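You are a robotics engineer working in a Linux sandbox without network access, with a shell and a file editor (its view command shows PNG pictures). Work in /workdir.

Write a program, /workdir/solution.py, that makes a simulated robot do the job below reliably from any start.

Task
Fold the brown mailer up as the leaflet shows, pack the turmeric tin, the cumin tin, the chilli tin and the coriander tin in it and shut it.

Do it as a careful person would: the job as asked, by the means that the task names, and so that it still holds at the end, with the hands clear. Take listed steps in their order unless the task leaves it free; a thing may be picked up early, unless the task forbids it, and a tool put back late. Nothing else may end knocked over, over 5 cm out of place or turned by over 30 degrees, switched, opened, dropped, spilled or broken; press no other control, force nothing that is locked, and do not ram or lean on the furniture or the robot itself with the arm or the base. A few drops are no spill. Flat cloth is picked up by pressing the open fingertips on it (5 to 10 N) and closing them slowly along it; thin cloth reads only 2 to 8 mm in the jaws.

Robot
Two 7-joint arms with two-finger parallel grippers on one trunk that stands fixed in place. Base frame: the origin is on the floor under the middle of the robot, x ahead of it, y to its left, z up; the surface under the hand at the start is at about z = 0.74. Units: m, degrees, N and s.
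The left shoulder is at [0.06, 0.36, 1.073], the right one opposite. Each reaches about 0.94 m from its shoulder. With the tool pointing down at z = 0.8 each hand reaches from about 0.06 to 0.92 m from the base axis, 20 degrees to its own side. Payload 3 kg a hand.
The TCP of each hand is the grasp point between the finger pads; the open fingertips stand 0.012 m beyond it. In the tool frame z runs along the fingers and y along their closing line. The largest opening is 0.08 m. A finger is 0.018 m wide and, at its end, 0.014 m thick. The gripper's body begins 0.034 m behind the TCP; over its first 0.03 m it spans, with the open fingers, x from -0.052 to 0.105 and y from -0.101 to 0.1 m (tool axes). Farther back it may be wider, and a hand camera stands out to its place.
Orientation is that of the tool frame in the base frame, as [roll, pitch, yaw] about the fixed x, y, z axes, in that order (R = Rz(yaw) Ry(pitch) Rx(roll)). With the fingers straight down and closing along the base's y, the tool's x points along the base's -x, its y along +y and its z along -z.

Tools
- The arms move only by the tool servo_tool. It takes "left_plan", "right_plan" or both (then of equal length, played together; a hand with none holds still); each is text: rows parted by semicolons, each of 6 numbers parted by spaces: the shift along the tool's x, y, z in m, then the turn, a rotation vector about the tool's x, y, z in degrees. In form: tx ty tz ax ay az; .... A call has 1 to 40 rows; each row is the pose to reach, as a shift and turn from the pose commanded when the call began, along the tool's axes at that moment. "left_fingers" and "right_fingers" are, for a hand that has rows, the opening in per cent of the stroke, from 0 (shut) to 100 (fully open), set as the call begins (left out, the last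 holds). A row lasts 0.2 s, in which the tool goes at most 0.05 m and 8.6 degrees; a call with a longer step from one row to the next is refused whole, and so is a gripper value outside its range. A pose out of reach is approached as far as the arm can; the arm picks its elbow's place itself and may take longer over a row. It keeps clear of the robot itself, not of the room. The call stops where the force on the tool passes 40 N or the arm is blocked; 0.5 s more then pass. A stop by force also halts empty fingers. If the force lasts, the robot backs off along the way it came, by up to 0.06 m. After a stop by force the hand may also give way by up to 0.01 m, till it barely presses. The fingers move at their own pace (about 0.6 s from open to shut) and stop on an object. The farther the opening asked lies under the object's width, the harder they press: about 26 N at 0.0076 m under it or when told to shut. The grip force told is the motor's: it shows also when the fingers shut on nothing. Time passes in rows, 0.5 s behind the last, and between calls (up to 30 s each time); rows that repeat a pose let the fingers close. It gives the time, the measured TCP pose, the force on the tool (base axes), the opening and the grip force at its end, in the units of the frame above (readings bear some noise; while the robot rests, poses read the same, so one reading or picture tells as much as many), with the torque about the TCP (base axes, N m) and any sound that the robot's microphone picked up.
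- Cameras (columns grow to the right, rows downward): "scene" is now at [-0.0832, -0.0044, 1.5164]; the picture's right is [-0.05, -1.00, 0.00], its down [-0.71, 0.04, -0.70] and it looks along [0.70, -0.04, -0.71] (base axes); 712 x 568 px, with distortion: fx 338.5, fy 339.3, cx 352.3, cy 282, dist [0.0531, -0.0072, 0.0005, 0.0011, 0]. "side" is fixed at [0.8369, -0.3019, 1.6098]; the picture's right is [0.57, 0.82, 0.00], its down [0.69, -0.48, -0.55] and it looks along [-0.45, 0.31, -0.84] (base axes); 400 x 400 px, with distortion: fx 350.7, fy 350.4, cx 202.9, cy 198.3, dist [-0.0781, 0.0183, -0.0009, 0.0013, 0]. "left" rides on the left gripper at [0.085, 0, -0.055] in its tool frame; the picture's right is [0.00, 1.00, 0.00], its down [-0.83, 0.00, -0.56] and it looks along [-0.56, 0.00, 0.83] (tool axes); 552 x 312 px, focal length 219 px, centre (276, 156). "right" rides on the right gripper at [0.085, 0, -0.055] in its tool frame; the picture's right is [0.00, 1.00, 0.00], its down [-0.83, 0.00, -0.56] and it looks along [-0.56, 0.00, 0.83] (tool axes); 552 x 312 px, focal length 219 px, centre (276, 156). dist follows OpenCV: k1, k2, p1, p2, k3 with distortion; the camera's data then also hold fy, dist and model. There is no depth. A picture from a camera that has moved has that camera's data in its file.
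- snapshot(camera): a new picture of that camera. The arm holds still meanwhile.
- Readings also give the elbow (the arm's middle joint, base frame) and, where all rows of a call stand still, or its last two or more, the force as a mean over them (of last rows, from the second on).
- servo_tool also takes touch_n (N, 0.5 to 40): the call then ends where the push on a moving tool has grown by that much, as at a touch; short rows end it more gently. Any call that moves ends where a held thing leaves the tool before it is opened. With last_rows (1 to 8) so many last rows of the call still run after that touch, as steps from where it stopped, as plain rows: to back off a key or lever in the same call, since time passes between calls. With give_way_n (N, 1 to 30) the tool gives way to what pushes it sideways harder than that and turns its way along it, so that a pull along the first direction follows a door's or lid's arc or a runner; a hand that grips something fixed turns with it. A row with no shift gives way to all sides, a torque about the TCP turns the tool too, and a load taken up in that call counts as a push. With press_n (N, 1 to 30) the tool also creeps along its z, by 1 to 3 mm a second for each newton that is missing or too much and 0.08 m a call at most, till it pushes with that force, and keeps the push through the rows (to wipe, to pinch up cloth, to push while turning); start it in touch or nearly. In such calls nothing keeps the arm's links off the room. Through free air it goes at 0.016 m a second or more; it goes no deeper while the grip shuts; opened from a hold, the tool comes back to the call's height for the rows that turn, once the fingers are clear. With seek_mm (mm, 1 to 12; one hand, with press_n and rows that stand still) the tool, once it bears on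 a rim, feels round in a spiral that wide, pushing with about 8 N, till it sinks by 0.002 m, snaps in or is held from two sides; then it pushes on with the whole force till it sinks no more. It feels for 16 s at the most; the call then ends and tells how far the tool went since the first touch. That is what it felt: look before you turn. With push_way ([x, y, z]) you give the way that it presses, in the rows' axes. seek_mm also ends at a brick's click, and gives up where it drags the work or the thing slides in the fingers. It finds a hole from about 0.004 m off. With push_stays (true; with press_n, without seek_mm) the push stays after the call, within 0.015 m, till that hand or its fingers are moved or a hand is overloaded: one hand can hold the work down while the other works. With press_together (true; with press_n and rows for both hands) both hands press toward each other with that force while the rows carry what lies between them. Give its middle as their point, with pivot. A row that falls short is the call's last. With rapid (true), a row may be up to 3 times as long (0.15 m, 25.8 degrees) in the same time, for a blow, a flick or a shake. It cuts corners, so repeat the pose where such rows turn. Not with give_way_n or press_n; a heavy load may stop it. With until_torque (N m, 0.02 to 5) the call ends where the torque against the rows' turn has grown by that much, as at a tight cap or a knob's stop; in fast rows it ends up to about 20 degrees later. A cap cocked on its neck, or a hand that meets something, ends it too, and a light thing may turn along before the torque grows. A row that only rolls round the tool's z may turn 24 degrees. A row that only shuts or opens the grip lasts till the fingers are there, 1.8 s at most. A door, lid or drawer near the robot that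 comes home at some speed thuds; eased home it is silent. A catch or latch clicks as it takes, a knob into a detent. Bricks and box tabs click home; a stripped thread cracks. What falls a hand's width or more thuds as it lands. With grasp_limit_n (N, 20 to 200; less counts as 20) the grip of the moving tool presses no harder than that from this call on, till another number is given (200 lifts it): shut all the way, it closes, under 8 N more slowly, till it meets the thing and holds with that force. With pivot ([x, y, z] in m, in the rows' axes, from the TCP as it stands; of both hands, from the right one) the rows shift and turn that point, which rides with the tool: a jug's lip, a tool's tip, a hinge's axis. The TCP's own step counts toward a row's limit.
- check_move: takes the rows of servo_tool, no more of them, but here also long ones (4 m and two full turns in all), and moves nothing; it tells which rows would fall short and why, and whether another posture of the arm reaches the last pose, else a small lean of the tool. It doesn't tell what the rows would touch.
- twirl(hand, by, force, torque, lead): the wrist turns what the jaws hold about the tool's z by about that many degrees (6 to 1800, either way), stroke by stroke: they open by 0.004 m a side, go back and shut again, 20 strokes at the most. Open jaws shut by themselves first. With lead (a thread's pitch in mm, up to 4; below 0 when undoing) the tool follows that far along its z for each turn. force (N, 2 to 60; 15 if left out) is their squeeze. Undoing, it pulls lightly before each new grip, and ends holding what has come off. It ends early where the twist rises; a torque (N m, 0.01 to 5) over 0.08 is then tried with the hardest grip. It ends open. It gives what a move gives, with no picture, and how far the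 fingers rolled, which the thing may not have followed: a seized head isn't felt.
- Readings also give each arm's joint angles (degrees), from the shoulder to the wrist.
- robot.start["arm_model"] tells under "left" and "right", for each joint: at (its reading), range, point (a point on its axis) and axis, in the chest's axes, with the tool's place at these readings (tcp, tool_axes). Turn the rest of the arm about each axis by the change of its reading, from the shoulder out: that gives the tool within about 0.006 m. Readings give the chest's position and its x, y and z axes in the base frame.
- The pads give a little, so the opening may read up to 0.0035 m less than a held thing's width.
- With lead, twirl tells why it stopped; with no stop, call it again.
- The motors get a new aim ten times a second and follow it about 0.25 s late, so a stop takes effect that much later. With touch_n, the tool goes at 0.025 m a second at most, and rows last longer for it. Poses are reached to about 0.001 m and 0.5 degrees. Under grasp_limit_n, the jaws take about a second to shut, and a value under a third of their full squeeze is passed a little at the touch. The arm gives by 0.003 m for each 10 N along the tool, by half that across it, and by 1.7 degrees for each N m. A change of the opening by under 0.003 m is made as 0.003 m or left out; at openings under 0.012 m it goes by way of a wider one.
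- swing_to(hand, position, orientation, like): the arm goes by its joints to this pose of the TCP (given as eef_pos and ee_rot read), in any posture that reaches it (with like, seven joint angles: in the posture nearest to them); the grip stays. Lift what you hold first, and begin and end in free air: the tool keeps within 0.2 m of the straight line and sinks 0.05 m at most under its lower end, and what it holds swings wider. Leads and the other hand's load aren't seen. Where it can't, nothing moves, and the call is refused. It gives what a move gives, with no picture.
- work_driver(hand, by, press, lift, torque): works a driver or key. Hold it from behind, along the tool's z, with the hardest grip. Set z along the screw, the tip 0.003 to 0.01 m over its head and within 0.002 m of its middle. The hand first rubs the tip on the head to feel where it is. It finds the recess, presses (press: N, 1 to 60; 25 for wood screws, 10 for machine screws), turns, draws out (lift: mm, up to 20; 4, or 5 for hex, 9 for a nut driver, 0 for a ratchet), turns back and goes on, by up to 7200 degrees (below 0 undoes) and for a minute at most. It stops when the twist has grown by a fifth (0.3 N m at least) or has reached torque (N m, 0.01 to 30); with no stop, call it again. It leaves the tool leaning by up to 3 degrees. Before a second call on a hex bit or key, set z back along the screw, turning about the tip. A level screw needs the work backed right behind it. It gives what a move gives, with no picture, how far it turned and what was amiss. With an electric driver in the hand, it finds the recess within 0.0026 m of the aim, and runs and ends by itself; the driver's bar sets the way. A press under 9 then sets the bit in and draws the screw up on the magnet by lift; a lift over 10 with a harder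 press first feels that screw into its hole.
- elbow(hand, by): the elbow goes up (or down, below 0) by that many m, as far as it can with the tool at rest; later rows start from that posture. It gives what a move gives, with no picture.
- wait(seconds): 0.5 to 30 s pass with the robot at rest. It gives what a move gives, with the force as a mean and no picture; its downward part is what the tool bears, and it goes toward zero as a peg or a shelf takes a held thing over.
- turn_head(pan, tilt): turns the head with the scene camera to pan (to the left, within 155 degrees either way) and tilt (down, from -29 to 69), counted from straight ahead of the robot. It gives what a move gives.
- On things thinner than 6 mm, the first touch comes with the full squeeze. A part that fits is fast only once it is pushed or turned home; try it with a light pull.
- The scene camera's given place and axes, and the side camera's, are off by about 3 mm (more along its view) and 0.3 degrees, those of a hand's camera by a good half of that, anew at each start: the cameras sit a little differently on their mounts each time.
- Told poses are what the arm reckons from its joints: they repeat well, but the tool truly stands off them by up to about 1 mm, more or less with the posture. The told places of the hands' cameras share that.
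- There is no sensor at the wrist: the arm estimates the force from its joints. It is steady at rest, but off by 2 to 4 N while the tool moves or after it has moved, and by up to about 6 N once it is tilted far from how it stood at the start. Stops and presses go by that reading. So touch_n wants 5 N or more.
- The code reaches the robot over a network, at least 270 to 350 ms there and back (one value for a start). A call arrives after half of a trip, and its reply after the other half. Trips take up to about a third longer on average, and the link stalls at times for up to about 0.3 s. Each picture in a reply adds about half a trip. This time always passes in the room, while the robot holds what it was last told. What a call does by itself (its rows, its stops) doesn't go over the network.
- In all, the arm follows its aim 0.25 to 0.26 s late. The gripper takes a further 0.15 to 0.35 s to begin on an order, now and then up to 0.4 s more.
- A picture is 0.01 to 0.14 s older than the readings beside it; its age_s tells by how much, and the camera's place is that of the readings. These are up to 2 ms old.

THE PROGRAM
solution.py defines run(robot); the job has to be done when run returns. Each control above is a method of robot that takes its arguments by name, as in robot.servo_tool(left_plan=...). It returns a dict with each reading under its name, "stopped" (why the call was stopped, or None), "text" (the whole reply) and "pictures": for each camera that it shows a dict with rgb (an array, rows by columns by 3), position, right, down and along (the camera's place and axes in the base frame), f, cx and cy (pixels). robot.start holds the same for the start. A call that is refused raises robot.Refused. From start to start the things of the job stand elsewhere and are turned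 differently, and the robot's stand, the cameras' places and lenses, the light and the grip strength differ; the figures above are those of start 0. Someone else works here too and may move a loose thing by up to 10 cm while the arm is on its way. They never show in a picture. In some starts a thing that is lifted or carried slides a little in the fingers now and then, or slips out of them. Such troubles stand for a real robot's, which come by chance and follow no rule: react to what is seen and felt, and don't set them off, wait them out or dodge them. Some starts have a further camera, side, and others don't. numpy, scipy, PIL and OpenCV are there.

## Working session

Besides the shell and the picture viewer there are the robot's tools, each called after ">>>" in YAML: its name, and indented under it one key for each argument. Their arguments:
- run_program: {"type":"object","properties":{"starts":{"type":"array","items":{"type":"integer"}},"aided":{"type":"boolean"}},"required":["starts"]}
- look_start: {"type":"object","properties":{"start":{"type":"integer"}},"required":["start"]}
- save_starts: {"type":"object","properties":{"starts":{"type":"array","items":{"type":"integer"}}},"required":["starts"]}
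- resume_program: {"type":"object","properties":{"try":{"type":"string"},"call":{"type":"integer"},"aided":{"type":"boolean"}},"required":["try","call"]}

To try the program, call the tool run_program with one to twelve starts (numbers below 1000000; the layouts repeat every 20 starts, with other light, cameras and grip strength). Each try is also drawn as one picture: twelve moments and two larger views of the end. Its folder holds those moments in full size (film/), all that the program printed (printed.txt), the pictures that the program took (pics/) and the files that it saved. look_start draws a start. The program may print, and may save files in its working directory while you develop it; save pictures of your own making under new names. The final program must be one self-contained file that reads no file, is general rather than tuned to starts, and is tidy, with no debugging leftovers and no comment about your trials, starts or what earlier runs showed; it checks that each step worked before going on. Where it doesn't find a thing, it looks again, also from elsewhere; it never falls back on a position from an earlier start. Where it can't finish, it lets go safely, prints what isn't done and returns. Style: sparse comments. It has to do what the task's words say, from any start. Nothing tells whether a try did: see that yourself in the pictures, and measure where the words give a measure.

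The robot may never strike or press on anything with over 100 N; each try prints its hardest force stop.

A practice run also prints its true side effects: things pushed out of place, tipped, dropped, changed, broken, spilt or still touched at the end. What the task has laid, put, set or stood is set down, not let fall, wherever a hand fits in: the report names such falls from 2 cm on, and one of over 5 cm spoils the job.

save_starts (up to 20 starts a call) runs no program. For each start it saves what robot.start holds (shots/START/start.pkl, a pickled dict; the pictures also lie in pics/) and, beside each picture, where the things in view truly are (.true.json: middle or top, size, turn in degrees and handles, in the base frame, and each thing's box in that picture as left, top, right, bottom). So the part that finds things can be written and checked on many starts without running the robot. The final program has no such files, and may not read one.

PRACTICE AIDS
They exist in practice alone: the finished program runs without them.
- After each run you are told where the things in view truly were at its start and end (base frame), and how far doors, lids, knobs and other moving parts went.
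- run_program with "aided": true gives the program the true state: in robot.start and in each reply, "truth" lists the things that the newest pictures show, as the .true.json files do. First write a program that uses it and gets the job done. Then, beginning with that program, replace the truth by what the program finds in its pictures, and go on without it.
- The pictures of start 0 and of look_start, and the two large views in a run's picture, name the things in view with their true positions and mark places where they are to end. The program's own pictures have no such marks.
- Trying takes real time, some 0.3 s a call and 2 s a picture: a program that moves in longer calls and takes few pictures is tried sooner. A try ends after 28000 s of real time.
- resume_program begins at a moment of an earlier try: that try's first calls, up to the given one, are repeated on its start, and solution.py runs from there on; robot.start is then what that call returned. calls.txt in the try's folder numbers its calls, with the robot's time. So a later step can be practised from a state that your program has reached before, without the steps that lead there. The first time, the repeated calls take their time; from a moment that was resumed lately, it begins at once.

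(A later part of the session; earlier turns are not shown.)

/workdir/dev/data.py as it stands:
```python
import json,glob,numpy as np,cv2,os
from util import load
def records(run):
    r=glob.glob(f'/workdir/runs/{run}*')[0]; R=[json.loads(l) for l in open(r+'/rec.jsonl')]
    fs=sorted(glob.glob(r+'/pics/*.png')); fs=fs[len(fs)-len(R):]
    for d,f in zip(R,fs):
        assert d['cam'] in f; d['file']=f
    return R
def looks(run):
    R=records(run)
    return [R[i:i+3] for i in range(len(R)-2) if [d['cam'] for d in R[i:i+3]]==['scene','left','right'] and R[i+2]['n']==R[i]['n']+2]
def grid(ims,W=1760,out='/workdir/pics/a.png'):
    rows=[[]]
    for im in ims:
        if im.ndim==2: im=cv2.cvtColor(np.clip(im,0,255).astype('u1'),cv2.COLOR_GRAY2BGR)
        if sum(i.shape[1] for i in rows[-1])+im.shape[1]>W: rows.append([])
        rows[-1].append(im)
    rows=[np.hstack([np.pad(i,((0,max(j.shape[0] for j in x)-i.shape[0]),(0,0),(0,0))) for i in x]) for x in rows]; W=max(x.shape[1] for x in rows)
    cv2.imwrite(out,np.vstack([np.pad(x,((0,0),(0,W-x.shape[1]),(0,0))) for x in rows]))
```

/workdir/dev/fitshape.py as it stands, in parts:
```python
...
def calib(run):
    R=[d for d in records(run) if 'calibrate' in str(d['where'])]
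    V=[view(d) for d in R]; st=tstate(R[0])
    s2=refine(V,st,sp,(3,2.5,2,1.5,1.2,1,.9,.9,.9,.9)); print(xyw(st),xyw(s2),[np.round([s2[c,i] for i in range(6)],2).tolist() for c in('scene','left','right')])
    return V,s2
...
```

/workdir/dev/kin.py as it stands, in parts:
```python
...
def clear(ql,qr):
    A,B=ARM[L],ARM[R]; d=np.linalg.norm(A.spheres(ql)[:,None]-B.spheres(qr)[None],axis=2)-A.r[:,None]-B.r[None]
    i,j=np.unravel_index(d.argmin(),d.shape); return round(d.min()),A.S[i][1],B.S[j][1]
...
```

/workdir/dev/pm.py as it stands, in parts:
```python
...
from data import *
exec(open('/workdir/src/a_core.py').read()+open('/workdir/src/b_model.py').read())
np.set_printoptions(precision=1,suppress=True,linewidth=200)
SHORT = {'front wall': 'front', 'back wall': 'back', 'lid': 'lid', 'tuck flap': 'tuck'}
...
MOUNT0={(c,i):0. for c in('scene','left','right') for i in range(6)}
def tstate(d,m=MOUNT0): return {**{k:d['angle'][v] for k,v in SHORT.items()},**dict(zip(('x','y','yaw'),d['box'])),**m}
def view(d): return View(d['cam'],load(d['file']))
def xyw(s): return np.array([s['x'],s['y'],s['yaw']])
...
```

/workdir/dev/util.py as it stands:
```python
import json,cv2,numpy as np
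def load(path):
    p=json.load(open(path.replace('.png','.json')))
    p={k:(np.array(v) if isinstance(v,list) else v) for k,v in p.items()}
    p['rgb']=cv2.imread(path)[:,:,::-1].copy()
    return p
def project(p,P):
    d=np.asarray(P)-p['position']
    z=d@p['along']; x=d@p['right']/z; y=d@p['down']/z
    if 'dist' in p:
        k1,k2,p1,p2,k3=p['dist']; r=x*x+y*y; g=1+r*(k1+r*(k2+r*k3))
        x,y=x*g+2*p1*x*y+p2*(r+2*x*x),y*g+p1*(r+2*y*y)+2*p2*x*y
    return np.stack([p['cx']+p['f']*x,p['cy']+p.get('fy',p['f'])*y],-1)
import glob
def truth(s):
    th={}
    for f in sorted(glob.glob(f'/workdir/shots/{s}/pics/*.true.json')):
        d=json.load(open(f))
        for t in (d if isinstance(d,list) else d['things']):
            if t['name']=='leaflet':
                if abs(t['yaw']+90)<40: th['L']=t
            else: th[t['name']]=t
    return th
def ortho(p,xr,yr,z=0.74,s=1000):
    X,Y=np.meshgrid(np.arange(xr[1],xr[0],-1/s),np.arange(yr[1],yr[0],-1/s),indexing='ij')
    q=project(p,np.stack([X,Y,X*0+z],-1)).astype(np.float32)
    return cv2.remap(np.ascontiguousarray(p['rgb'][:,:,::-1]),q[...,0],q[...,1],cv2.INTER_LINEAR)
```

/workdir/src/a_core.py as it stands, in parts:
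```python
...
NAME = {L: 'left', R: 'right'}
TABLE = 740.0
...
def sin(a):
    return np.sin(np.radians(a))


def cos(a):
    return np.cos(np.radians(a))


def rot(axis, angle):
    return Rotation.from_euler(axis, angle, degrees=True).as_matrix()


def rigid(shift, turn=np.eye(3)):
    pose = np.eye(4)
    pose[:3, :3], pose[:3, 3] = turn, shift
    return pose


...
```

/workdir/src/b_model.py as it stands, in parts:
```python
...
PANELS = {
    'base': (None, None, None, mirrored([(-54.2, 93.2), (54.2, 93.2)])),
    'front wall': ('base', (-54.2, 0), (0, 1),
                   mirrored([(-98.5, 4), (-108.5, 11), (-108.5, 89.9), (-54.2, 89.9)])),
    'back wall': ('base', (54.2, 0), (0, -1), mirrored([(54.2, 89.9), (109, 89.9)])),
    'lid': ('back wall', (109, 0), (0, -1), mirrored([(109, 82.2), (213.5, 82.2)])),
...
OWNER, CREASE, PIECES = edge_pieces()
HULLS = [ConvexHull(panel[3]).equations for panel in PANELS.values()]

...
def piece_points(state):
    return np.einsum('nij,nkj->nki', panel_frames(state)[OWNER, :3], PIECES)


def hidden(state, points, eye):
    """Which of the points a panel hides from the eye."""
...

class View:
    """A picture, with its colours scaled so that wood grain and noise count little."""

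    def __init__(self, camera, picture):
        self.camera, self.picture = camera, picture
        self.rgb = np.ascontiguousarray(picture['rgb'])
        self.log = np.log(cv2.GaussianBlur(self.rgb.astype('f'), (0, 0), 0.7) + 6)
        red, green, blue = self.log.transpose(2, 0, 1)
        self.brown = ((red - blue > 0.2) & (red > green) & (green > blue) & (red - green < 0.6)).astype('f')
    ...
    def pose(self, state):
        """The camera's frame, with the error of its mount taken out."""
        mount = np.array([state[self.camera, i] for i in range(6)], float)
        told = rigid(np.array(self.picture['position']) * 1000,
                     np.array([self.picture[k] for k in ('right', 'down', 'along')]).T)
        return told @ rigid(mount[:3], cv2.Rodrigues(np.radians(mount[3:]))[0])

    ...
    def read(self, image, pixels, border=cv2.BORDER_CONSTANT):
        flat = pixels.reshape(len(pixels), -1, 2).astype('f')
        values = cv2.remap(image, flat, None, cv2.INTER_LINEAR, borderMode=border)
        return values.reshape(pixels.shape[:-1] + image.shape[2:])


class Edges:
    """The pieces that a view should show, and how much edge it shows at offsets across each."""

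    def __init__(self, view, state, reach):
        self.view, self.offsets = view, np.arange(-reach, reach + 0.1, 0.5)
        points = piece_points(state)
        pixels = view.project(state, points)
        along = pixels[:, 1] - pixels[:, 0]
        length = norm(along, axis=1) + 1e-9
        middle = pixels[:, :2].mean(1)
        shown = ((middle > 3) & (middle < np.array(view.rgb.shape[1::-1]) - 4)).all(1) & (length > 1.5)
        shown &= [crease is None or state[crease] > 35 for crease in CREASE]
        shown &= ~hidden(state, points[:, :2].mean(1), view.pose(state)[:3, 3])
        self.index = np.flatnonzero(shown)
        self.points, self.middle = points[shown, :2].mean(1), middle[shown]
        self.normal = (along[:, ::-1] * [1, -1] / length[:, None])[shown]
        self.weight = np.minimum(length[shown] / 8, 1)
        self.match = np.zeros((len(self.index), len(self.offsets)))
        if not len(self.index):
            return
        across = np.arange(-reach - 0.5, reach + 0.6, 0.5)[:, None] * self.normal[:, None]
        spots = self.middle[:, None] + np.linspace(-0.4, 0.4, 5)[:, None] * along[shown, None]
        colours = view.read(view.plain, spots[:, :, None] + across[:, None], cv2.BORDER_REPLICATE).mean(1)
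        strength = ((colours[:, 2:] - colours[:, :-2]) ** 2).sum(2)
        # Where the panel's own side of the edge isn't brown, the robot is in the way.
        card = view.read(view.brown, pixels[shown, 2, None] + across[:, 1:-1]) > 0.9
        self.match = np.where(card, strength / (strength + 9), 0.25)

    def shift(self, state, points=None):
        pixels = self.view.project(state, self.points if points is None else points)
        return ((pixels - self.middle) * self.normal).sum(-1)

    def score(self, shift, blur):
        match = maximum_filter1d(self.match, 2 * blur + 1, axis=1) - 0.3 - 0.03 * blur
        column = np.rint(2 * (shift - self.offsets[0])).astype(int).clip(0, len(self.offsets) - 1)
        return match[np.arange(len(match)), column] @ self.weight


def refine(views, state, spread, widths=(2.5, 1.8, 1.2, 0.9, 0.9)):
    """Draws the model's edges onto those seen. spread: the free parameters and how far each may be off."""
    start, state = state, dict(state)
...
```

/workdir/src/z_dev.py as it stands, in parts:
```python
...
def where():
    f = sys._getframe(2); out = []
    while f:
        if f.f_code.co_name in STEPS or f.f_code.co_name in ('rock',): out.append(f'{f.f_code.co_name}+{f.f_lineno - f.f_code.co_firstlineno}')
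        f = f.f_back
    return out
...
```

View /workdir/pics/a.png

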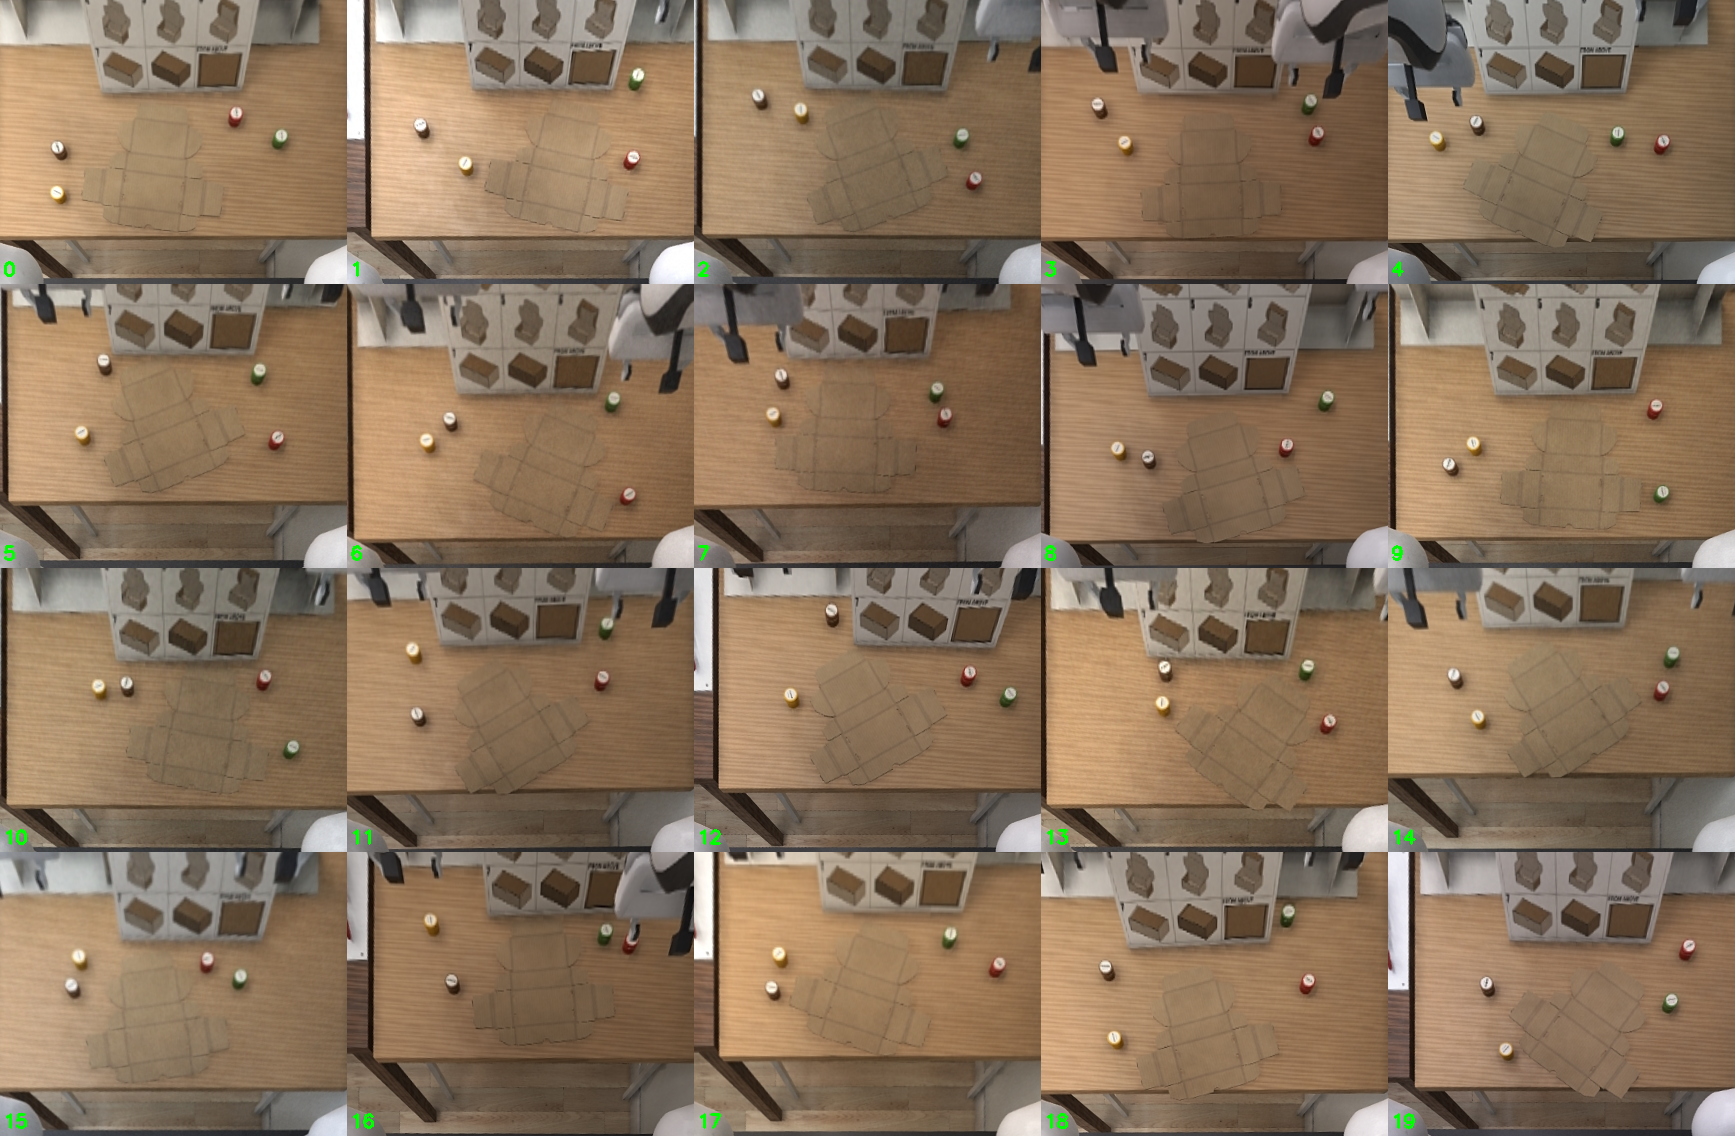

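```bash
cd /workdir/dev; python3 - <<'P'
from pm import *
import util
np.set_printoptions(precision=2)
ims=[]; S={}
for i in range(20):
    T=util.truth(i)
    for cam in('scene','left','right'):
        v=View(cam,load(f'/workdir/shots/{i}/pics/000_{cam}.png')); lg=v.log
        C=np.stack([lg[...,0]-lg[...,1],lg[...,1]-lg[...,2],lg[...,1]],-1)
        w=C[...,0]+C[...,1]; lv=np.percentile(w[C[...,2]>3.8],80); wood=np.median(C[(abs(w-lv)<.08)&(C[...,2]>3.8)],axis=0)
        S.setdefault((cam,'wood'),[]).append(wood)
        for k,t in T.items():
            if k=='brown mailer' and cam=='scene':
                S.setdefault((cam,'card'),[]).append(v.read(C,v.project(MOUNT0,np.array([t['centre']])*1000))[0]-wood)
            if not k.endswith(' tin'): continue
            c=np.array(t['centre'])*1000; q=v.project(MOUNT0,c+[0,0,13])
            if not(15<q[0]<v.rgb.shape[1]-15 and 15<q[1]<v.rgb.shape[0]-15): continue
            a=np.arange(0,360,15); ring=lambda r,z:v.read(C,v.project(MOUNT0,c+np.c_[r*cos(a),r*sin(a),a*0+z]))-wood
            S.setdefault(('any','label'),[]).append(np.median(ring(9,13),0))
            d=(v.pose(MOUNT0)[:3,3]-c)[:2]; d/=norm(d)
            S.setdefault(('side',k),[]).append(v.read(C,v.project(MOUNT0,np.array([c+[*(d*20),1]])))[0]-wood)
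            if i in(0,3,8,15,16) :
                X,Y=np.meshgrid(np.arange(50,-50,-.7),np.arange(50,-50,-.7),indexing='ij'); ims.append(v.read(v.rgb,v.project(MOUNT0,c+np.stack([X,Y,X*0+13],-1)))[:,:,::-1].copy())
for k,x in S.items(): print(k,len(x),*np.percentile(x,[5,50,95],axis=0))
grid(ims)
P
```

```text
('scene', 'wood') 20 [0.04 0.06 4.58] [0.12 0.15 4.76] [0.19 0.21 5.13]
('scene', 'card') 20 [-0.    0.03 -0.27] [ 0.1   0.14 -0.04] [0.12 0.18 0.21]
('any', 'label') 165 [-0.2  -0.23  0.17] [-0.17 -0.19  0.54] [0.03 0.05 0.74]
('side', 'turmeric tin') 38 [ 0.09  0.23 -0.75] [ 0.19  0.7  -0.44] [ 0.32  1.06 -0.27]
('side', 'cumin tin') 41 [ 0.02 -0.07 -1.17] [ 0.17  0.21 -0.77] [ 0.34  0.44 -0.43]
('side', 'chilli tin') 41 [ 0.23 -0.08 -1.45] [ 0.66  0.13 -1.13] [ 0.92  0.33 -0.41]
('side', 'coriander tin') 45 [-0.39  0.18 -0.97] [-0.28  0.44 -0.63] [-0.04  0.7  -0.25]
('left', 'wood') 20 [0.18 0.22 4.62] [0.22 0.26 4.83] [0.25 0.32 4.97]
('right', 'wood') 20 [0.18 0.24 4.61] [0.22 0.27 4.77] [0.26 0.32 4.95]
```

View /workdir/pics/a.png

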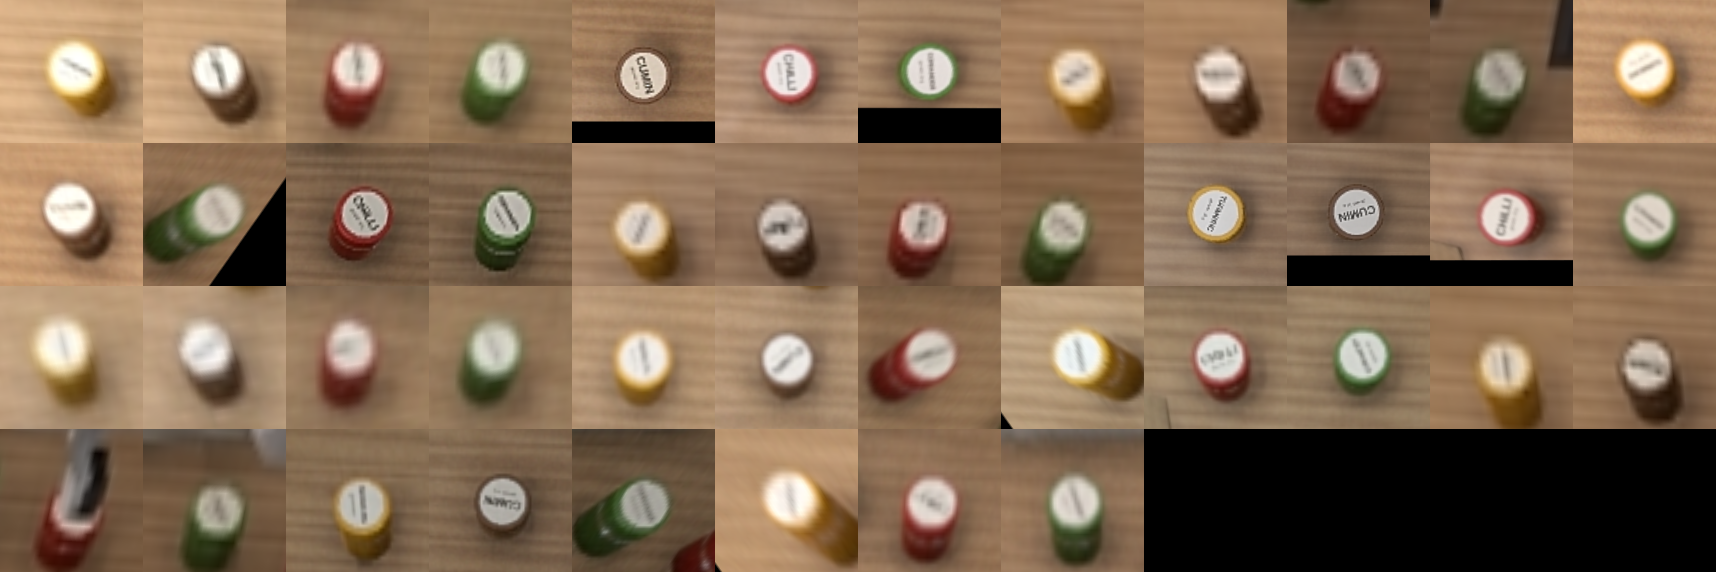

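```bash
cd /workdir; python3 - <<'P'
s=open('src/b_model.py').read()
def rep(a,b):
    global s
    assert a in s, a
    s=s.replace(a,b)
old=s[s.index("class View:"):s.index("class Edges:")]
new='''def table_grid(xs, ys, height=0):
    x, y = np.meshgrid(xs, ys, indexing='ij')
    return np.stack([x, y, np.full(x.shape, TABLE + height)], -1)


class View:
    """A picture, with its colours scaled so that wood grain and noise count little."""

    def __init__(self, camera, picture, width=None):
        self.camera, self.lens = camera, picture
        self.told = rigid(np.array(picture['position']) * 1000,
                          np.array([picture[k] for k in ('right', 'down', 'along')]).T)
        log = np.log(cv2.GaussianBlur(picture['rgb'].astype('f'), (0, 0), 0.7) + 6)
        self.clear = np.ones(log.shape[:2], 'f')
        if width is not None:
            self.mask_fingers(width)
        # Colour as redness, yellowness and brightness, counted from that of the table.
        colour = log @ np.float32([[1, 0, 0], [-1, 1, 1], [0, -1, 0]])
        table = self.project({}, table_grid(range(400, 660, 10), range(-420, 421, 10)))
        table = self.read(colour, table)[self.read(self.clear, table) > 0.9]
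        table = table if len(table) > 100 else colour.reshape(-1, 3)
        warmth = table[:, :2].sum(1)
        self.colour = colour - np.median(table[warmth >= np.median(warmth)], axis=0)
        self.pale = np.clip((-0.12 - self.colour[..., :2].sum(2)) / 0.18, 0, 1)
        self.brown = self.clear * (self.pale < 0.6) * (abs(self.colour[..., 0] - 0.1) < 0.3)
        steps = np.concatenate([np.gradient(log, axis=k)[self.brown > 0][::7] for k in (0, 1)])
        calm = steps = np.r_[steps, 0.01 * np.eye(3)]
        for _ in range(4):
            whiten = np.linalg.cholesky(inv(calm.T @ calm / len(calm) + 1e-7 * np.eye(3)))
            calm = steps[norm(steps @ whiten, axis=1) < 3.2]
        self.plain = (log @ whiten).astype('f')

    def mask_fingers(self, width):
        tool = self.told @ inv(HAND_CAMERA)
        for s in NAME:
            for slices in (((14, 17), (-5, 17)), ((-5, 17), (-45, 36))):
                corners = [[x, s * (width / 2 + y), z, 1] for z, thick in slices
                           for x in (-11, 11) for y in (-2, thick)]
                pixels = self.project({}, np.array(corners) @ tool[:3].T).astype(np.int32)
                cv2.fillConvexPoly(self.clear, cv2.convexHull(pixels), 0)

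    def pose(self, state):
        """The camera's frame, with the error of its mount taken out."""
        mount = np.array([state.get((self.camera, i), 0.0) for i in range(6)])
        return self.told @ rigid(mount[:3], cv2.Rodrigues(np.radians(mount[3:]))[0])

    def project(self, state, points):
        pose, lens = self.pose(state), self.lens
        x, y, z = np.moveaxis((points - pose[:3, 3]) @ pose[:3, :3], -1, 0)
        x, y = (np.where(z > 1, np.clip(c / np.maximum(z, 1), -1.8, 1.8), 1.8) for c in (x, y))
        k1, k2, p1, p2, k3 = lens.get('dist', np.zeros(5))
        r = x * x + y * y
        gain = 1 + r * (k1 + r * (k2 + r * k3))
        x, y = x * gain + 2 * p1 * x * y + p2 * (r + 2 * x * x), y * gain + p1 * (r + 2 * y * y) + 2 * p2 * x * y
        return np.stack([lens['cx'] + lens['f'] * x, lens['cy'] + lens.get('fy', lens['f']) * y], -1)

    @staticmethod
    def read(image, pixels, border=cv2.BORDER_CONSTANT):
        flat = pixels.reshape(len(pixels), -1, 2).astype('f')
        values = cv2.remap(image, flat, None, cv2.INTER_LINEAR, borderMode=border)
        return values.reshape(pixels.shape[:-1] + image.shape[2:])


'''
s=s.replace(old,new)
old=s[s.index("class Edges:"):]
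new='''class Edges:
    """The pieces that a view should show, and how much edge it shows at offsets across each."""

    def __init__(self, view, state, reach, among=True):
        self.view, self.offsets = view, np.arange(-reach, reach + 0.1, 0.5)
        index = np.flatnonzero(np.array([crease is None or state[crease] > 35 for crease in CREASE]) & among)
        points = piece_points(state)[index]
        pixels = view.project(state, points)
        along, middle = pixels[:, 1] - pixels[:, 0], pixels[:, :2].mean(1)
        length = norm(along, axis=1) + 1e-9
        shown = ((middle > 3) & (middle < np.array(view.clear.shape[::-1]) - 4)).all(1) & (length > 1.5)
        shown &= ~hidden(state, points[:, :2].mean(1), view.pose(state)[:3, 3])
        self.index, self.middle = index[shown], middle[shown]
        self.normal = (along[:, ::-1] * [1, -1] / length[:, None])[shown]
        self.weight = np.minimum(length[shown] / 8, 1)
        self.match = self.card = np.zeros((len(self.index), len(self.offsets)))
        if not len(self.index):
            return
        across = np.arange(-reach - 0.5, reach + 0.6, 0.5)[:, None] * self.normal[:, None]
        spots = self.middle[:, None] + np.linspace(-0.4, 0.4, 5)[:, None] * along[shown, None]
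        colours = view.read(view.plain, spots[:, :, None] + across[:, None], cv2.BORDER_REPLICATE).mean(1)
        strength = ((colours[:, 2:] - colours[:, :-2]) ** 2).sum(2)
        # Where the panel's own side of the edge isn't brown, the robot is in the way.
        self.card = (view.read(view.brown, pixels[shown, 2, None] + across[:, 1:-1])
                     * view.read(view.clear, self.middle[:, None] + across[:, 1:-1])) > 0.9
        self.match = np.where(self.card, strength / (strength + 9), 0.25)

    def slopes(self, state, nudges):
        """Pixels across each piece for each unit of the nudged parameters."""
        shifts = [((self.view.project(other, points[self.index]) - self.middle) * self.normal).sum(1)
                  for other, points in nudges]
        return (np.array(shifts[1:]) - shifts[0]).T / 0.1

    def score(self, shifts=0, blur=1):
        match = maximum_filter1d(self.match, 2 * blur + 1, axis=1) - 0.3 - 0.04 * blur
        column = np.rint(2 * (shifts - self.offsets[0])).astype(int).clip(0, len(self.offsets) - 1)
        return match[np.arange(len(match)), column] @ self.weight


def nudged(state, keys):
    states = [state] + [{**state, k: state[k] + 0.1} for k in keys]
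    return [(other, piece_points(other)[:, :2].mean(1)) for other in states]


def support(views, state):
    """How well the edges seen bear the state out: about 0.1 by chance and 0.5 where it is right."""
    edges = [Edges(view, state, 1) for view in views]
    return sum(e.score() for e in edges) / (30 + sum(e.card[:, 2] @ e.weight for e in edges))


def slide(views, state, span, turn):
    """The best place for the mailer on a grid around its present one, and the score there."""
    steps = np.linspace(-1, 1, 13)
    changes = np.stack(np.meshgrid(span * steps, span * steps, turn * steps), -1).reshape(-1, 3)
    total, nudges = 0, nudged(state, PLACE)
    for view in views:
        scale = view.lens['f'] / max(150, norm(view.told[:3, 3] - [state['x'], state['y'], TABLE]))
        edges = Edges(view, state, round(2.2 * span * scale))
        total = total + edges.score(changes @ edges.slopes(state, nudges).T, round(span * scale / 5))
    best = changes[np.argmax(total - 0.01 * norm(changes, axis=1))]
    return total.max(), {**state, **{k: state[k] + d for k, d in zip(PLACE, best)}}


def scan(views, state, name):
    """The state with the best angle for one crease."""
    family = [name]
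    for child, panel in PANELS.items():
        family += [child] * (panel[0] in family)
    among = np.isin(OWNER, [list(PANELS).index(k) for k in family])

    def score(angle):
        total = sum(Edges(view, {**state, name: angle}, 1.5, among).score(0, 3) for view in views)
        return total - min(abs(angle - state[name]), 30) / 10

    step = 1.5 if name in ('back wall', 'lid') else 3.5
    return {**state, name: max([state[name], *np.arange(-15, 125, step)], key=score)}


def refine(views, state, spread, widths=(2.5, 1.8, 1.2, 0.9, 0.9)):
    """Draws the model's edges onto those seen. spread: the free parameters and how far each may be off."""
    start, state = state, dict(state)
    for width in widths:
        matrix = np.diag([1 / x ** 2 for x in spread.values()])
        vector = matrix @ [start[k] - state[k] for k in spread]
        nudges = nudged(state, spread)
        for view in views:
            edges = Edges(view, state, round(3 * width))
            slopes = edges.slopes(state, nudges)
            bell = np.exp(-0.5 * (edges.offsets / width) ** 2)
            pull = edges.card * edges.match ** 3 * bell / bell.sum()
            weight = edges.weight / (pull.sum(1) + 0.05)
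            matrix += slopes.T @ (slopes * (weight * pull.sum(1))[:, None])
            vector += slopes.T @ (weight * (pull @ edges.offsets))
        for k, step in zip(spread, np.linalg.solve(matrix, vector)):
            state[k] += 1.6 * step
    return state


def fit(views, state, creases=()):
    """Fits the mailer near its expected place; the named creases may stand at any angle."""
    state = slide(views, state, 18, 6)[1]
    for _ in range(2 if creases else 1):
        state = refine(views, state, PLACE, (2.5, 1.8, 1.2))
        for name in creases:
            state = scan(views, state, name)
        folded = [k for k in PANELS if k != 'base' and (state[k] > 8 or k in creases)]
        state = refine(views, state, {**PLACE, **{k: 1.5 for k in folded}})
    return state


def search(views, state, span, turn):
    """Looks for the mailer far and wide, in the first view, and checks the best places in all."""
    shifts, turns = np.arange(-span, span + 1, 40), np.arange(-turn, turn + 1, 15)
    found = [slide(views[:1], {**state, 'x': state['x'] + x, 'y': state['y'] + y, 'yaw': state['yaw'] + a}, 24, 9)
             for x in shifts for y in shifts for a in turns]
    found = [slide(views[:1], place, 12, 4) for _, place in sorted(found, key=lambda f: -f[0])[:30]]
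    found = [fit(views, place) for _, place in sorted(found, key=lambda f: -f[0])[:6]]
    return max(found, key=lambda place: support(views, place))


def find_labels(views, state, xs, ys):
    """Places of the tins' pale round labels, the likeliest first."""
    grid = table_grid(xs, ys, 27)
    dx, dy = np.mgrid[-24:25:2, -24:25:2]
    radius, octant = np.hypot(dx, dy), np.arctan2(dy, dx) // (np.pi / 4) % 8
    kernels = [radius <= 13] + [(abs(radius - 20.5) < 2) & (octant == k) for k in range(8)]
    total = 0
    for view in views:
        pixels = view.project(state, grid)
        pale, seen = view.read(view.pale * view.clear, pixels), view.read(view.clear, pixels)
        label = pale * np.clip(view.read(view.colour, pixels)[..., 2] + 1.1, 0, 1)
        disc = cv2.filter2D(label, -1, kernels[0] / kernels[0].sum())
        ring = np.sort([cv2.filter2D(np.maximum(pale, 0.7 - seen), -1, k / k.sum()) for k in kernels[1:]], 0)
        total = total + np.maximum(disc - ring[-3:].mean(0) - 0.25, 0)
    places = []
    while total.max() > 0.15:
        near = norm(grid - grid.reshape(-1, 3)[total.argmax()], axis=2)
        weight = total ** 2 * (near < 9)
        places.append((np.tensordot(weight, grid[..., :2]) / weight.sum(), total.max()))
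        total[near < 33] = 0
    return places


def tint(views, state, place):
    """How yellow, plain, red and green a tin's rim and side are."""
    turn = np.arange(0, 360, 15)
    rim = np.concatenate([np.c_[place + r * np.c_[cos(turn), sin(turn)], 0 * turn + TABLE + z]
                          for r, z in ((18, 26), (20, 18))])
    colours = [view.read(view.colour, pixels)[view.read(view.clear, pixels) > 0.9]
               for view in views for pixels in [view.project(state, rim)]]
    low, high = np.percentile(np.concatenate(colours + [np.zeros((1, 3))]), [15, 85], axis=0)
    return [high[1] - 0.2, 0.1, high[0] - 0.15, -1.5 * low[0] - 0.1]
'''
s=s.replace(old,new)
rep("HULLS = [","PLACE = {'x': 10, 'y': 10, 'yaw': 5}\nHAND_CAMERA = rigid([85, 0, -55], rot('y', -34) @ rot('z', 90))\nHULLS = [")
open('src/b_model.py','w').write(s)
P
cd dev; python3 - <<'P'
s=open('pm.py').read()
s=s.replace("def view(d): return View(d['cam'],load(d['file']))","def view(d): return View(d['cam'],load(d['file']),None if d['cam']=='scene' else d['reply'][d['cam']+'_width']*1000)")
s=s.replace("v.rgb[","v.lens['rgb'][")
open('pm.py','w').write(s)
P
cat > t1.py <<'P'
from pm import *
import util
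flat={k:0. for k in PANELS}
for i in range(20):
    T=util.truth(i); t=time.time()
    V=[View(c,load(f'/workdir/shots/{i}/pics/000_{c}.png'),None if c=='scene' else 80) for c in('scene','left','right')]
    s=search(V,{**flat,'x':460,'y':0,'yaw':0},160,45); b=T['brown mailer']; t=time.time()-t
    tins={k[:3]:np.array(x['centre'][:2])*1000 for k,x in T.items() if k.endswith(' tin')}
    out=[]
    for p,sc in find_labels(V,s,np.arange(230,920,2),np.arange(-520,480,2)):
        k=min(tins,key=lambda k:norm(tins[k]-p)); c=['tur','cum','chi','cor'][np.argmax(tint(V,s,p))]
        out.append(f'{k}{"" if c==k else "!"+c} {norm(tins[k]-p):.0f} {sc:.2f}' if norm(tins[k]-p)<15 else f'FALSE{p.round()}{sc:.2f}')
    print(i,xyw(s)-[b['centre'][0]*1000,b['centre'][1]*1000,b['yaw']+90],f'{support(V,s):.2f} {t:.0f}s',*out,sep=' | ',flush=True)
P
python3 t1.py
```

```text
0 | [ 0.8 -2.6  0.1] | 0.34 8s | chi 1 1.41 | cor 1 1.22 | cum 1 1.17 | tur 3 0.74
1 | [ 0.4 -1.1  0.7] | 0.21 7s | chi 1 1.17 | tur!cum 7 0.71 | cor 7 0.54 | cum!cor 5 0.45
2 | [ 1.1  0.  -0.9] | 0.29 8s | chi 4 0.92 | tur 5 0.77 | cum!cor 3 0.68 | cor 3 0.64
3 | [ 1.5 -3.3 -0.5] | 0.31 7s | tur 1 1.32 | chi 2 1.21 | cor 2 0.61 | cum!cor 1 0.60
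4 | [ 0.4 -2.1 -0.2] | 0.35 8s | chi 2 1.44 | tur 4 1.42 | cum!cor 5 1.10 | cor 2 0.77
5 | [ 0.9  1.1 -0.4] | 0.25 8s | tur 1 0.75 | cum!cor 4 0.74 | chi 12 0.72 | cor 3 0.69
6 | [ 1.3 -1.8  0.8] | 0.31 8s | cor 10 1.03 | tur 1 0.75 | cum!cor 2 0.75 | chi 10 0.73
7 | [-0.6 -0.2  0. ] | 0.34 7s | chi 1 1.58 | cum!cor 3 1.29 | tur 1 1.10 | cor 3 0.87
8 | [-1.9  2.9 -0.7] | 0.35 9s | chi 4 0.91 | tur!cor 4 0.82 | cum 2 0.75 | cor 4 0.62 | FALSE[232. 476.]0.18
9 | [ 2.7  1.4 -0.4] | 0.30 8s | chi 4 1.29 | tur 5 0.73 | cum 5 0.54 | cor 6 0.53
10 | [-0.3 -1.1  0.3] | 0.23 8s | chi 1 1.56 | tur 4 1.29 | cum!cor 2 0.99 | cor 3 0.63
11 | [ 0.8 -1.5  0.8] | 0.34 8s | tur 2 1.24 | chi 4 0.75 | cum 3 0.75 | cor 1 0.51
12 | [-1.7  0.6  0.1] | 0.35 8s | tur 2 1.39 | chi 0 1.36 | cum!cor 1 1.13 | cor 2 0.91
13 | [ 1.6 -0.8 -0.5] | 0.34 8s | chi 4 1.13 | tur 1 0.75 | cum!cor 2 0.70 | cor 1 0.69
14 | [-0.7  0.4 -0.3] | 0.35 9s | tur 2 1.43 | chi 1 1.29 | cum!cor 3 0.97 | cor 3 0.58
15 | [ 1.8 -1.4  0.2] | 0.27 8s | chi 2 1.45 | tur 2 1.36 | cum!cor 1 0.70 | cor 2 0.65
16 | [-0.3 -1.5 -0.2] | 0.37 8s | tur 4 1.78 | cum!cor 3 1.17 | chi 2 0.73 | cor 5 0.71
17 | [ 0.8 -1.6  0.3] | 0.38 8s | tur 1 1.85 | cum 1 1.03 | chi 3 0.75 | cor 0 0.57
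18 | [-0.8  1.7 -0.7] | 0.32 8s | chi 3 1.01 | cum!cor 1 0.75 | tur 9 0.73 | cor 4 0.43 | FALSE[231. 475.]0.21
19 | [ 1.5 -3.   0. ] | 0.30 8s | chi 5 1.12 | cum!cor 0 0.73 | tur 6 0.73 | cor 4 0.70
```

```bash
cd /workdir; python3 - <<'P'
s=open('src/b_model.py').read()
a="view.read(view.clear, pixels) > 0.9]\n               for view in views for pixels"
assert a in s
s=s.replace("""    colours = [view.read(view.colour, pixels)[view.read(view.clear, pixels) > 0.9]
               for view in views for pixels in [view.project(state, rim)]]""","""    colours = [view.read(view.colour, pixels)[view.read(view.clear - view.pale, pixels) > 0.9]
               for view in views for pixels in [view.project(state, rim)]]""")
s+='''

def find_table(views, state):
    """The x of the table's front edge, the x of the leaflet's foot and the y of its two ends."""
    xs, ys = np.arange(195, 1000), np.arange(-500, 440, 4)
    pixels = [view.project(state, table_grid(xs, ys)) for view in views]
    shade = np.median([view.read(view.colour, p)[..., 2] for view, p in zip(views, pixels)], axis=0)
    step = np.median(shade[6:290] - shade[:284], axis=1)
    edge = xs[step.argmax() + 3]
    pale = np.min([view.read(view.pale, p) for view, p in zip(views, pixels)], axis=0)
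    row = np.argmax((pale.mean(1) > 0.2) & (xs > edge + 300))
    band = np.convolve(pale[row + 4:row + 20].max(0), np.ones(105), 'same')
    middle = ys[band > band.max() - 3].mean()
    return edge, xs[row], (middle - 215, middle + 215)
'''
open('src/b_model.py','w').write(s)
P
cd dev; cat > t2.py <<'P'
from pm import *
import util
for i in range(20):
    T=util.truth(i)
    V=[View(c,load(f'/workdir/shots/{i}/pics/000_{c}.png'),None if c=='scene' else 80) for c in('scene','left','right')]
    tins={k[:3]:np.array(x['centre'][:2])*1000 for k,x in T.items() if k.endswith(' tin')}
    e,f,y=find_table(V[:1],{})
    print(i,e,f,f-e,np.mean(y).round(),np.round(np.array(T['L']['centre'][:2])*1000-[f,0]) if 'L' in T else '',[k+str(np.round(tint(V,{},p),1)) for k,p in tins.items() if ['tur','cum','chi','cor'][np.argmax(tint(V,{},p))]!=k])
P
python3 t2.py; cat > t3.py <<'P'
from fitshape import *
import sys
rng=np.random.default_rng(0)
for run in sys.argv[1:]:
    V,s=calib({'066':'063'}.get(run,run)); m={k:s[k] for k in MOUNT0}; prev=None
    for l in looks(run):
        if 'calibrate' in str(l[0]['where']) or 'park' in str(l[0]['where']): continue
        st=tstate(l[2],m); V=[view(d) for d in l]; t=time.time()
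        prev=prev or st; ch=[k for k in SHORT if abs(st[k]-prev[k])>8 and not any(x in k for x in('outer','top','inner'))]
        g={**st,**{k:st[k]+rng.normal()*2 for k in SHORT if st[k]>8},**{k:st[k]+rng.normal()*15 for k in ch},**dict(zip(PLACE,xyw(st)+rng.uniform(-1,1,3)*[14,14,5]))}
        s2=fit(V,g,ch); prev=st
        bad=support(V,fit(V,{**g,'x':g['x']+60,'y':g['y']-40,'yaw':g['yaw']+12}))
        print(l[0]['n'],xyw(s2)-xyw(st),f'{support(V,s2):.2f} ({bad:.2f}) {time.time()-t:.1f}s',*[f'{SHORT[k]}:{s2[k]:.0f}/{st[k]:.0f}' for k in SHORT if k in ch or abs(s2[k]-st[k])>2.5],flush=True)
P
python3 t3.py 067_start12 > /tmp/a & python3 t3.py 066 > /tmp/b; wait; cat /tmp/a /tmp/b
```

```text
0 293 725 432 6.0 [54.  8.] []
1 293 735 442 -66.0 [ 49. -70.] []
2 296 732 436 -24.0  []
3 289 719 430 22.0  []
4 287 718 431 20.0  []
5 350 789 439 -28.0  []
6 238 672 434 -18.0  []
7 342 777 435 32.0  []
8 234 667 433 -10.0 [ 68. -14.] []
9 242 669 427 -10.0 [ 55. -15.] []
10 290 723 433 -38.0 [ 57. -44.] []
11 336 769 433 32.0  []
12 340 766 426 -172.0 [  55. -172.] []
13 293 730 437 -12.0 [ 49. -19.] []
14 387 822 435 24.0  []
15 294 735 441 -52.0 [ 50. -57.] []
16 383 801 418 -204.0  []
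17 388 821 433 -76.0  []
18 288 720 432 52.0 [58. 41.] []
19 296 731 435 -56.0 [ 49. -53.] []
[497.7 -34.7  29.2] [496.9 -34.6  29.5] [[1.34, -0.04, 3.59, -0.08, 0.11, 0.04], [0.7, -0.02, 2.95, 0.11, 0.01, 0.0], [2.71, 0.44, 1.69, 0.07, -0.17, -0.19]]
5 [-0.9  0.1  0.2] 0.48 (-0.04) 0.5s
93 [-0.4 -0.1 -0.1] 0.46 (-0.07) 0.4s
101 [-0.3 -0.1 -0.1] 0.49 (-0.09) 0.5s
124 [-0.5  0.1  0.1] 0.47 (0.04) 1.0s front:85/85
132 [-0.5  0.5 -0.2] 0.45 (0.03) 0.4s
144 [-0.4  0.5  0.2] 0.49 (0.03) 1.9s back:22/33
164 [-0.8  0.5  0.2] 0.50 (0.01) 1.9s back:80/80
169 [-0.8  0.5  0.2] 0.50 (0.02) 0.5s
177 [-0.3 -0.1  0.1] 0.50 (-0.03) 0.4s
189 [-0.8 -0.3 -0.2] 0.49 (-0.04) 1.0s rbe:75/74
197 [-0.5 -0.2  0.2] 0.50 (0.02) 0.5s
205 [-0.5  0.7  0. ] 0.48 (-0.02) 0.5s
220 [-0.1  0.3 -0.1] 0.49 (0.04) 1.5s lfe:84/86 lbe:75/75
228 [-0.6  0.4  0. ] 0.51 (0.02) 0.6s
236 [-0.4 -0.4 -0.1] 0.49 (0.01) 0.5s
243 [-0.2 -0.  -0.1] 0.49 (0.10) 1.0s rfe:84/86
279 [-1.1  0.7 -0.1] 0.54 (0.18) 2.6s back:91/91 rbe:83/90
287 [-0.6  0.4 -0.1] 0.50 (-0.01) 0.6s
322 [-1.2  1.3 -0.2] 0.53 (0.24) 1.3s front:93/89 lbe:121/90 rfe:87/90
325 [-0.9  0.9 -0.1] 0.54 (0.23) 0.6s front:93/89 lbe:85/90 riw:87/89
344 [-0.8  1.6 -0.1] 0.55 (0.13) 0.6s rbe:87/90
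347 [-0.7  0.9 -0.2] 0.54 (0.05) 0.7s lfe:87/90 lbe:93/90
363 [-1.   1.2 -0.3] 0.54 (0.10) 0.5s rfe:92/90 rwt:88/90
366 [-1.5  1.3 -0.4] 0.54 (0.29) 0.5s front:93/89 rfe:86/90
385 [-0.4 -0.3 -0. ] 0.55 (0.31) 0.5s riw:87/89
388 [-0.3  0.7  0.1] 0.56 (0.15) 0.6s front:92/89 rbe:93/90
404 [-0.8  1.1  0.1] 0.55 (0.27) 0.7s low:92/90 rfe:94/90
420 [-0.  -2.5 -0.6] 0.50 (0.04) 1.6s tuck:46/54 lbe:94/90 llw:213/172
434 [-1.2 -0.6 -0.1] 0.54 (0.28) 1.5s tuck:49/54 low:93/90 llw:106/104 rbe:83/90 rlw:10/22
450 [-1.2  0.  -0.1] 0.50 (0.24) 2.3s lid:52/53 low:98/90 lwt:96/91 liw:92/89 llw:97/103 rlw:-4/-6
453 [-1.  -0.  -0.2] 0.50 (0.18) 0.5s low:94/90
[526.6 -40.7  32.7] [526.6 -41.3  32.9] [[1.18, -1.21, 3.45, -0.02, 0.21, 0.21], [-0.76, 0.27, -0.22, 0.1, -0.01, -0.06], [1.68, 0.01, 0.75, -0.06, 0.09, -0.12]]
163 [-0.  -0.6 -0.4] 0.48 (0.04) 0.5s
168 [ 0.1 -0.7 -0.3] 0.48 (0.01) 0.5s
176 [-1.  -0.9  0.5] 0.46 (-0.03) 0.6s
188 [-0.8 -0.2  0.2] 0.47 (-0.03) 1.2s rbe:74/74
197 [-0.8 -0.8 -0. ] 0.47 (0.03) 0.4s
205 [-0.5 -0.2  0.2] 0.47 (0.02) 0.3s
220 [0.2 0.3 0.2] 0.48 (0.02) 1.4s lfe:92/86 lbe:72/72
229 [-0.6 -0.2 -0. ] 0.48 (0.05) 0.4s
237 [-0.9 -0.7  0.1] 0.47 (0.00) 0.4s
244 [-1.  -0.7  0.1] 0.48 (0.02) 1.1s lfe:89/86 rfe:92/86
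303 [-0.5  0.4  0. ] 0.51 (0.10) 2.4s back:91/91 rfe:93/89 rbe:70/90
311 [-0.6  0.6  0.1] 0.47 (0.03) 0.5s rbe:93/90
348 [-1.7  1.1  0.2] 0.51 (0.27) 1.2s front:92/89 lbe:120/90 low:93/90 lwt:94/91
351 [-1.6  0.5  0.2] 0.52 (0.07) 0.6s front:92/89 low:92/90
369 [-0.6  0.1  0. ] 0.54 (0.22) 0.6s
372 [-0.8  0.9 -0.1] 0.54 (0.12) 0.6s
388 [-1.2  1.1 -0.1] 0.53 (0.12) 0.6s lbe:85/90 low:92/90 rbe:93/90
391 [-1.2  1.5 -0.3] 0.55 (0.31) 0.6s liw:92/89 rfe:86/90 rwt:88/91
397 [-1.  -0.4 -0.1] 0.53 (0.24) 0.6s liw:92/89
416 [-0.3  1.   0. ] 0.54 (0.12) 0.5s rbe:92/90 rwt:95/91
419 [-0.5  0.7  0.1] 0.55 (0.10) 0.6s lbe:96/90
435 [-1.1 -0.6  0.2] 0.53 (0.33) 0.5s lfe:92/90 rfe:83/90 rbe:87/90 riw:92/89
452 [-0.5 -1.5  0.2] 0.44 (0.17) 2.6s back:94/91 lid:86/14 tuck:88/22 low:95/90 lwt:84/91 liw:92/89 llw:144/149 rwt:94/91
466 [-0.7 -0.1 -0.6] 0.52 (0.23) 1.8s lfe:95/90 low:93/90 llw:89/95 rbe:87/90 rwt:94/91 riw:93/89 rlw:13/13
483 [-0.7 -0.3 -0.7] 0.48 (0.17) 2.4s lid:55/54 tuck:11/21 low:93/90 rwt:98/93 riw:90/86 rlw:101/-9
486 [-0.4 -1.  -0.6] 0.50 (0.15) 0.6s lbe:92/90
```

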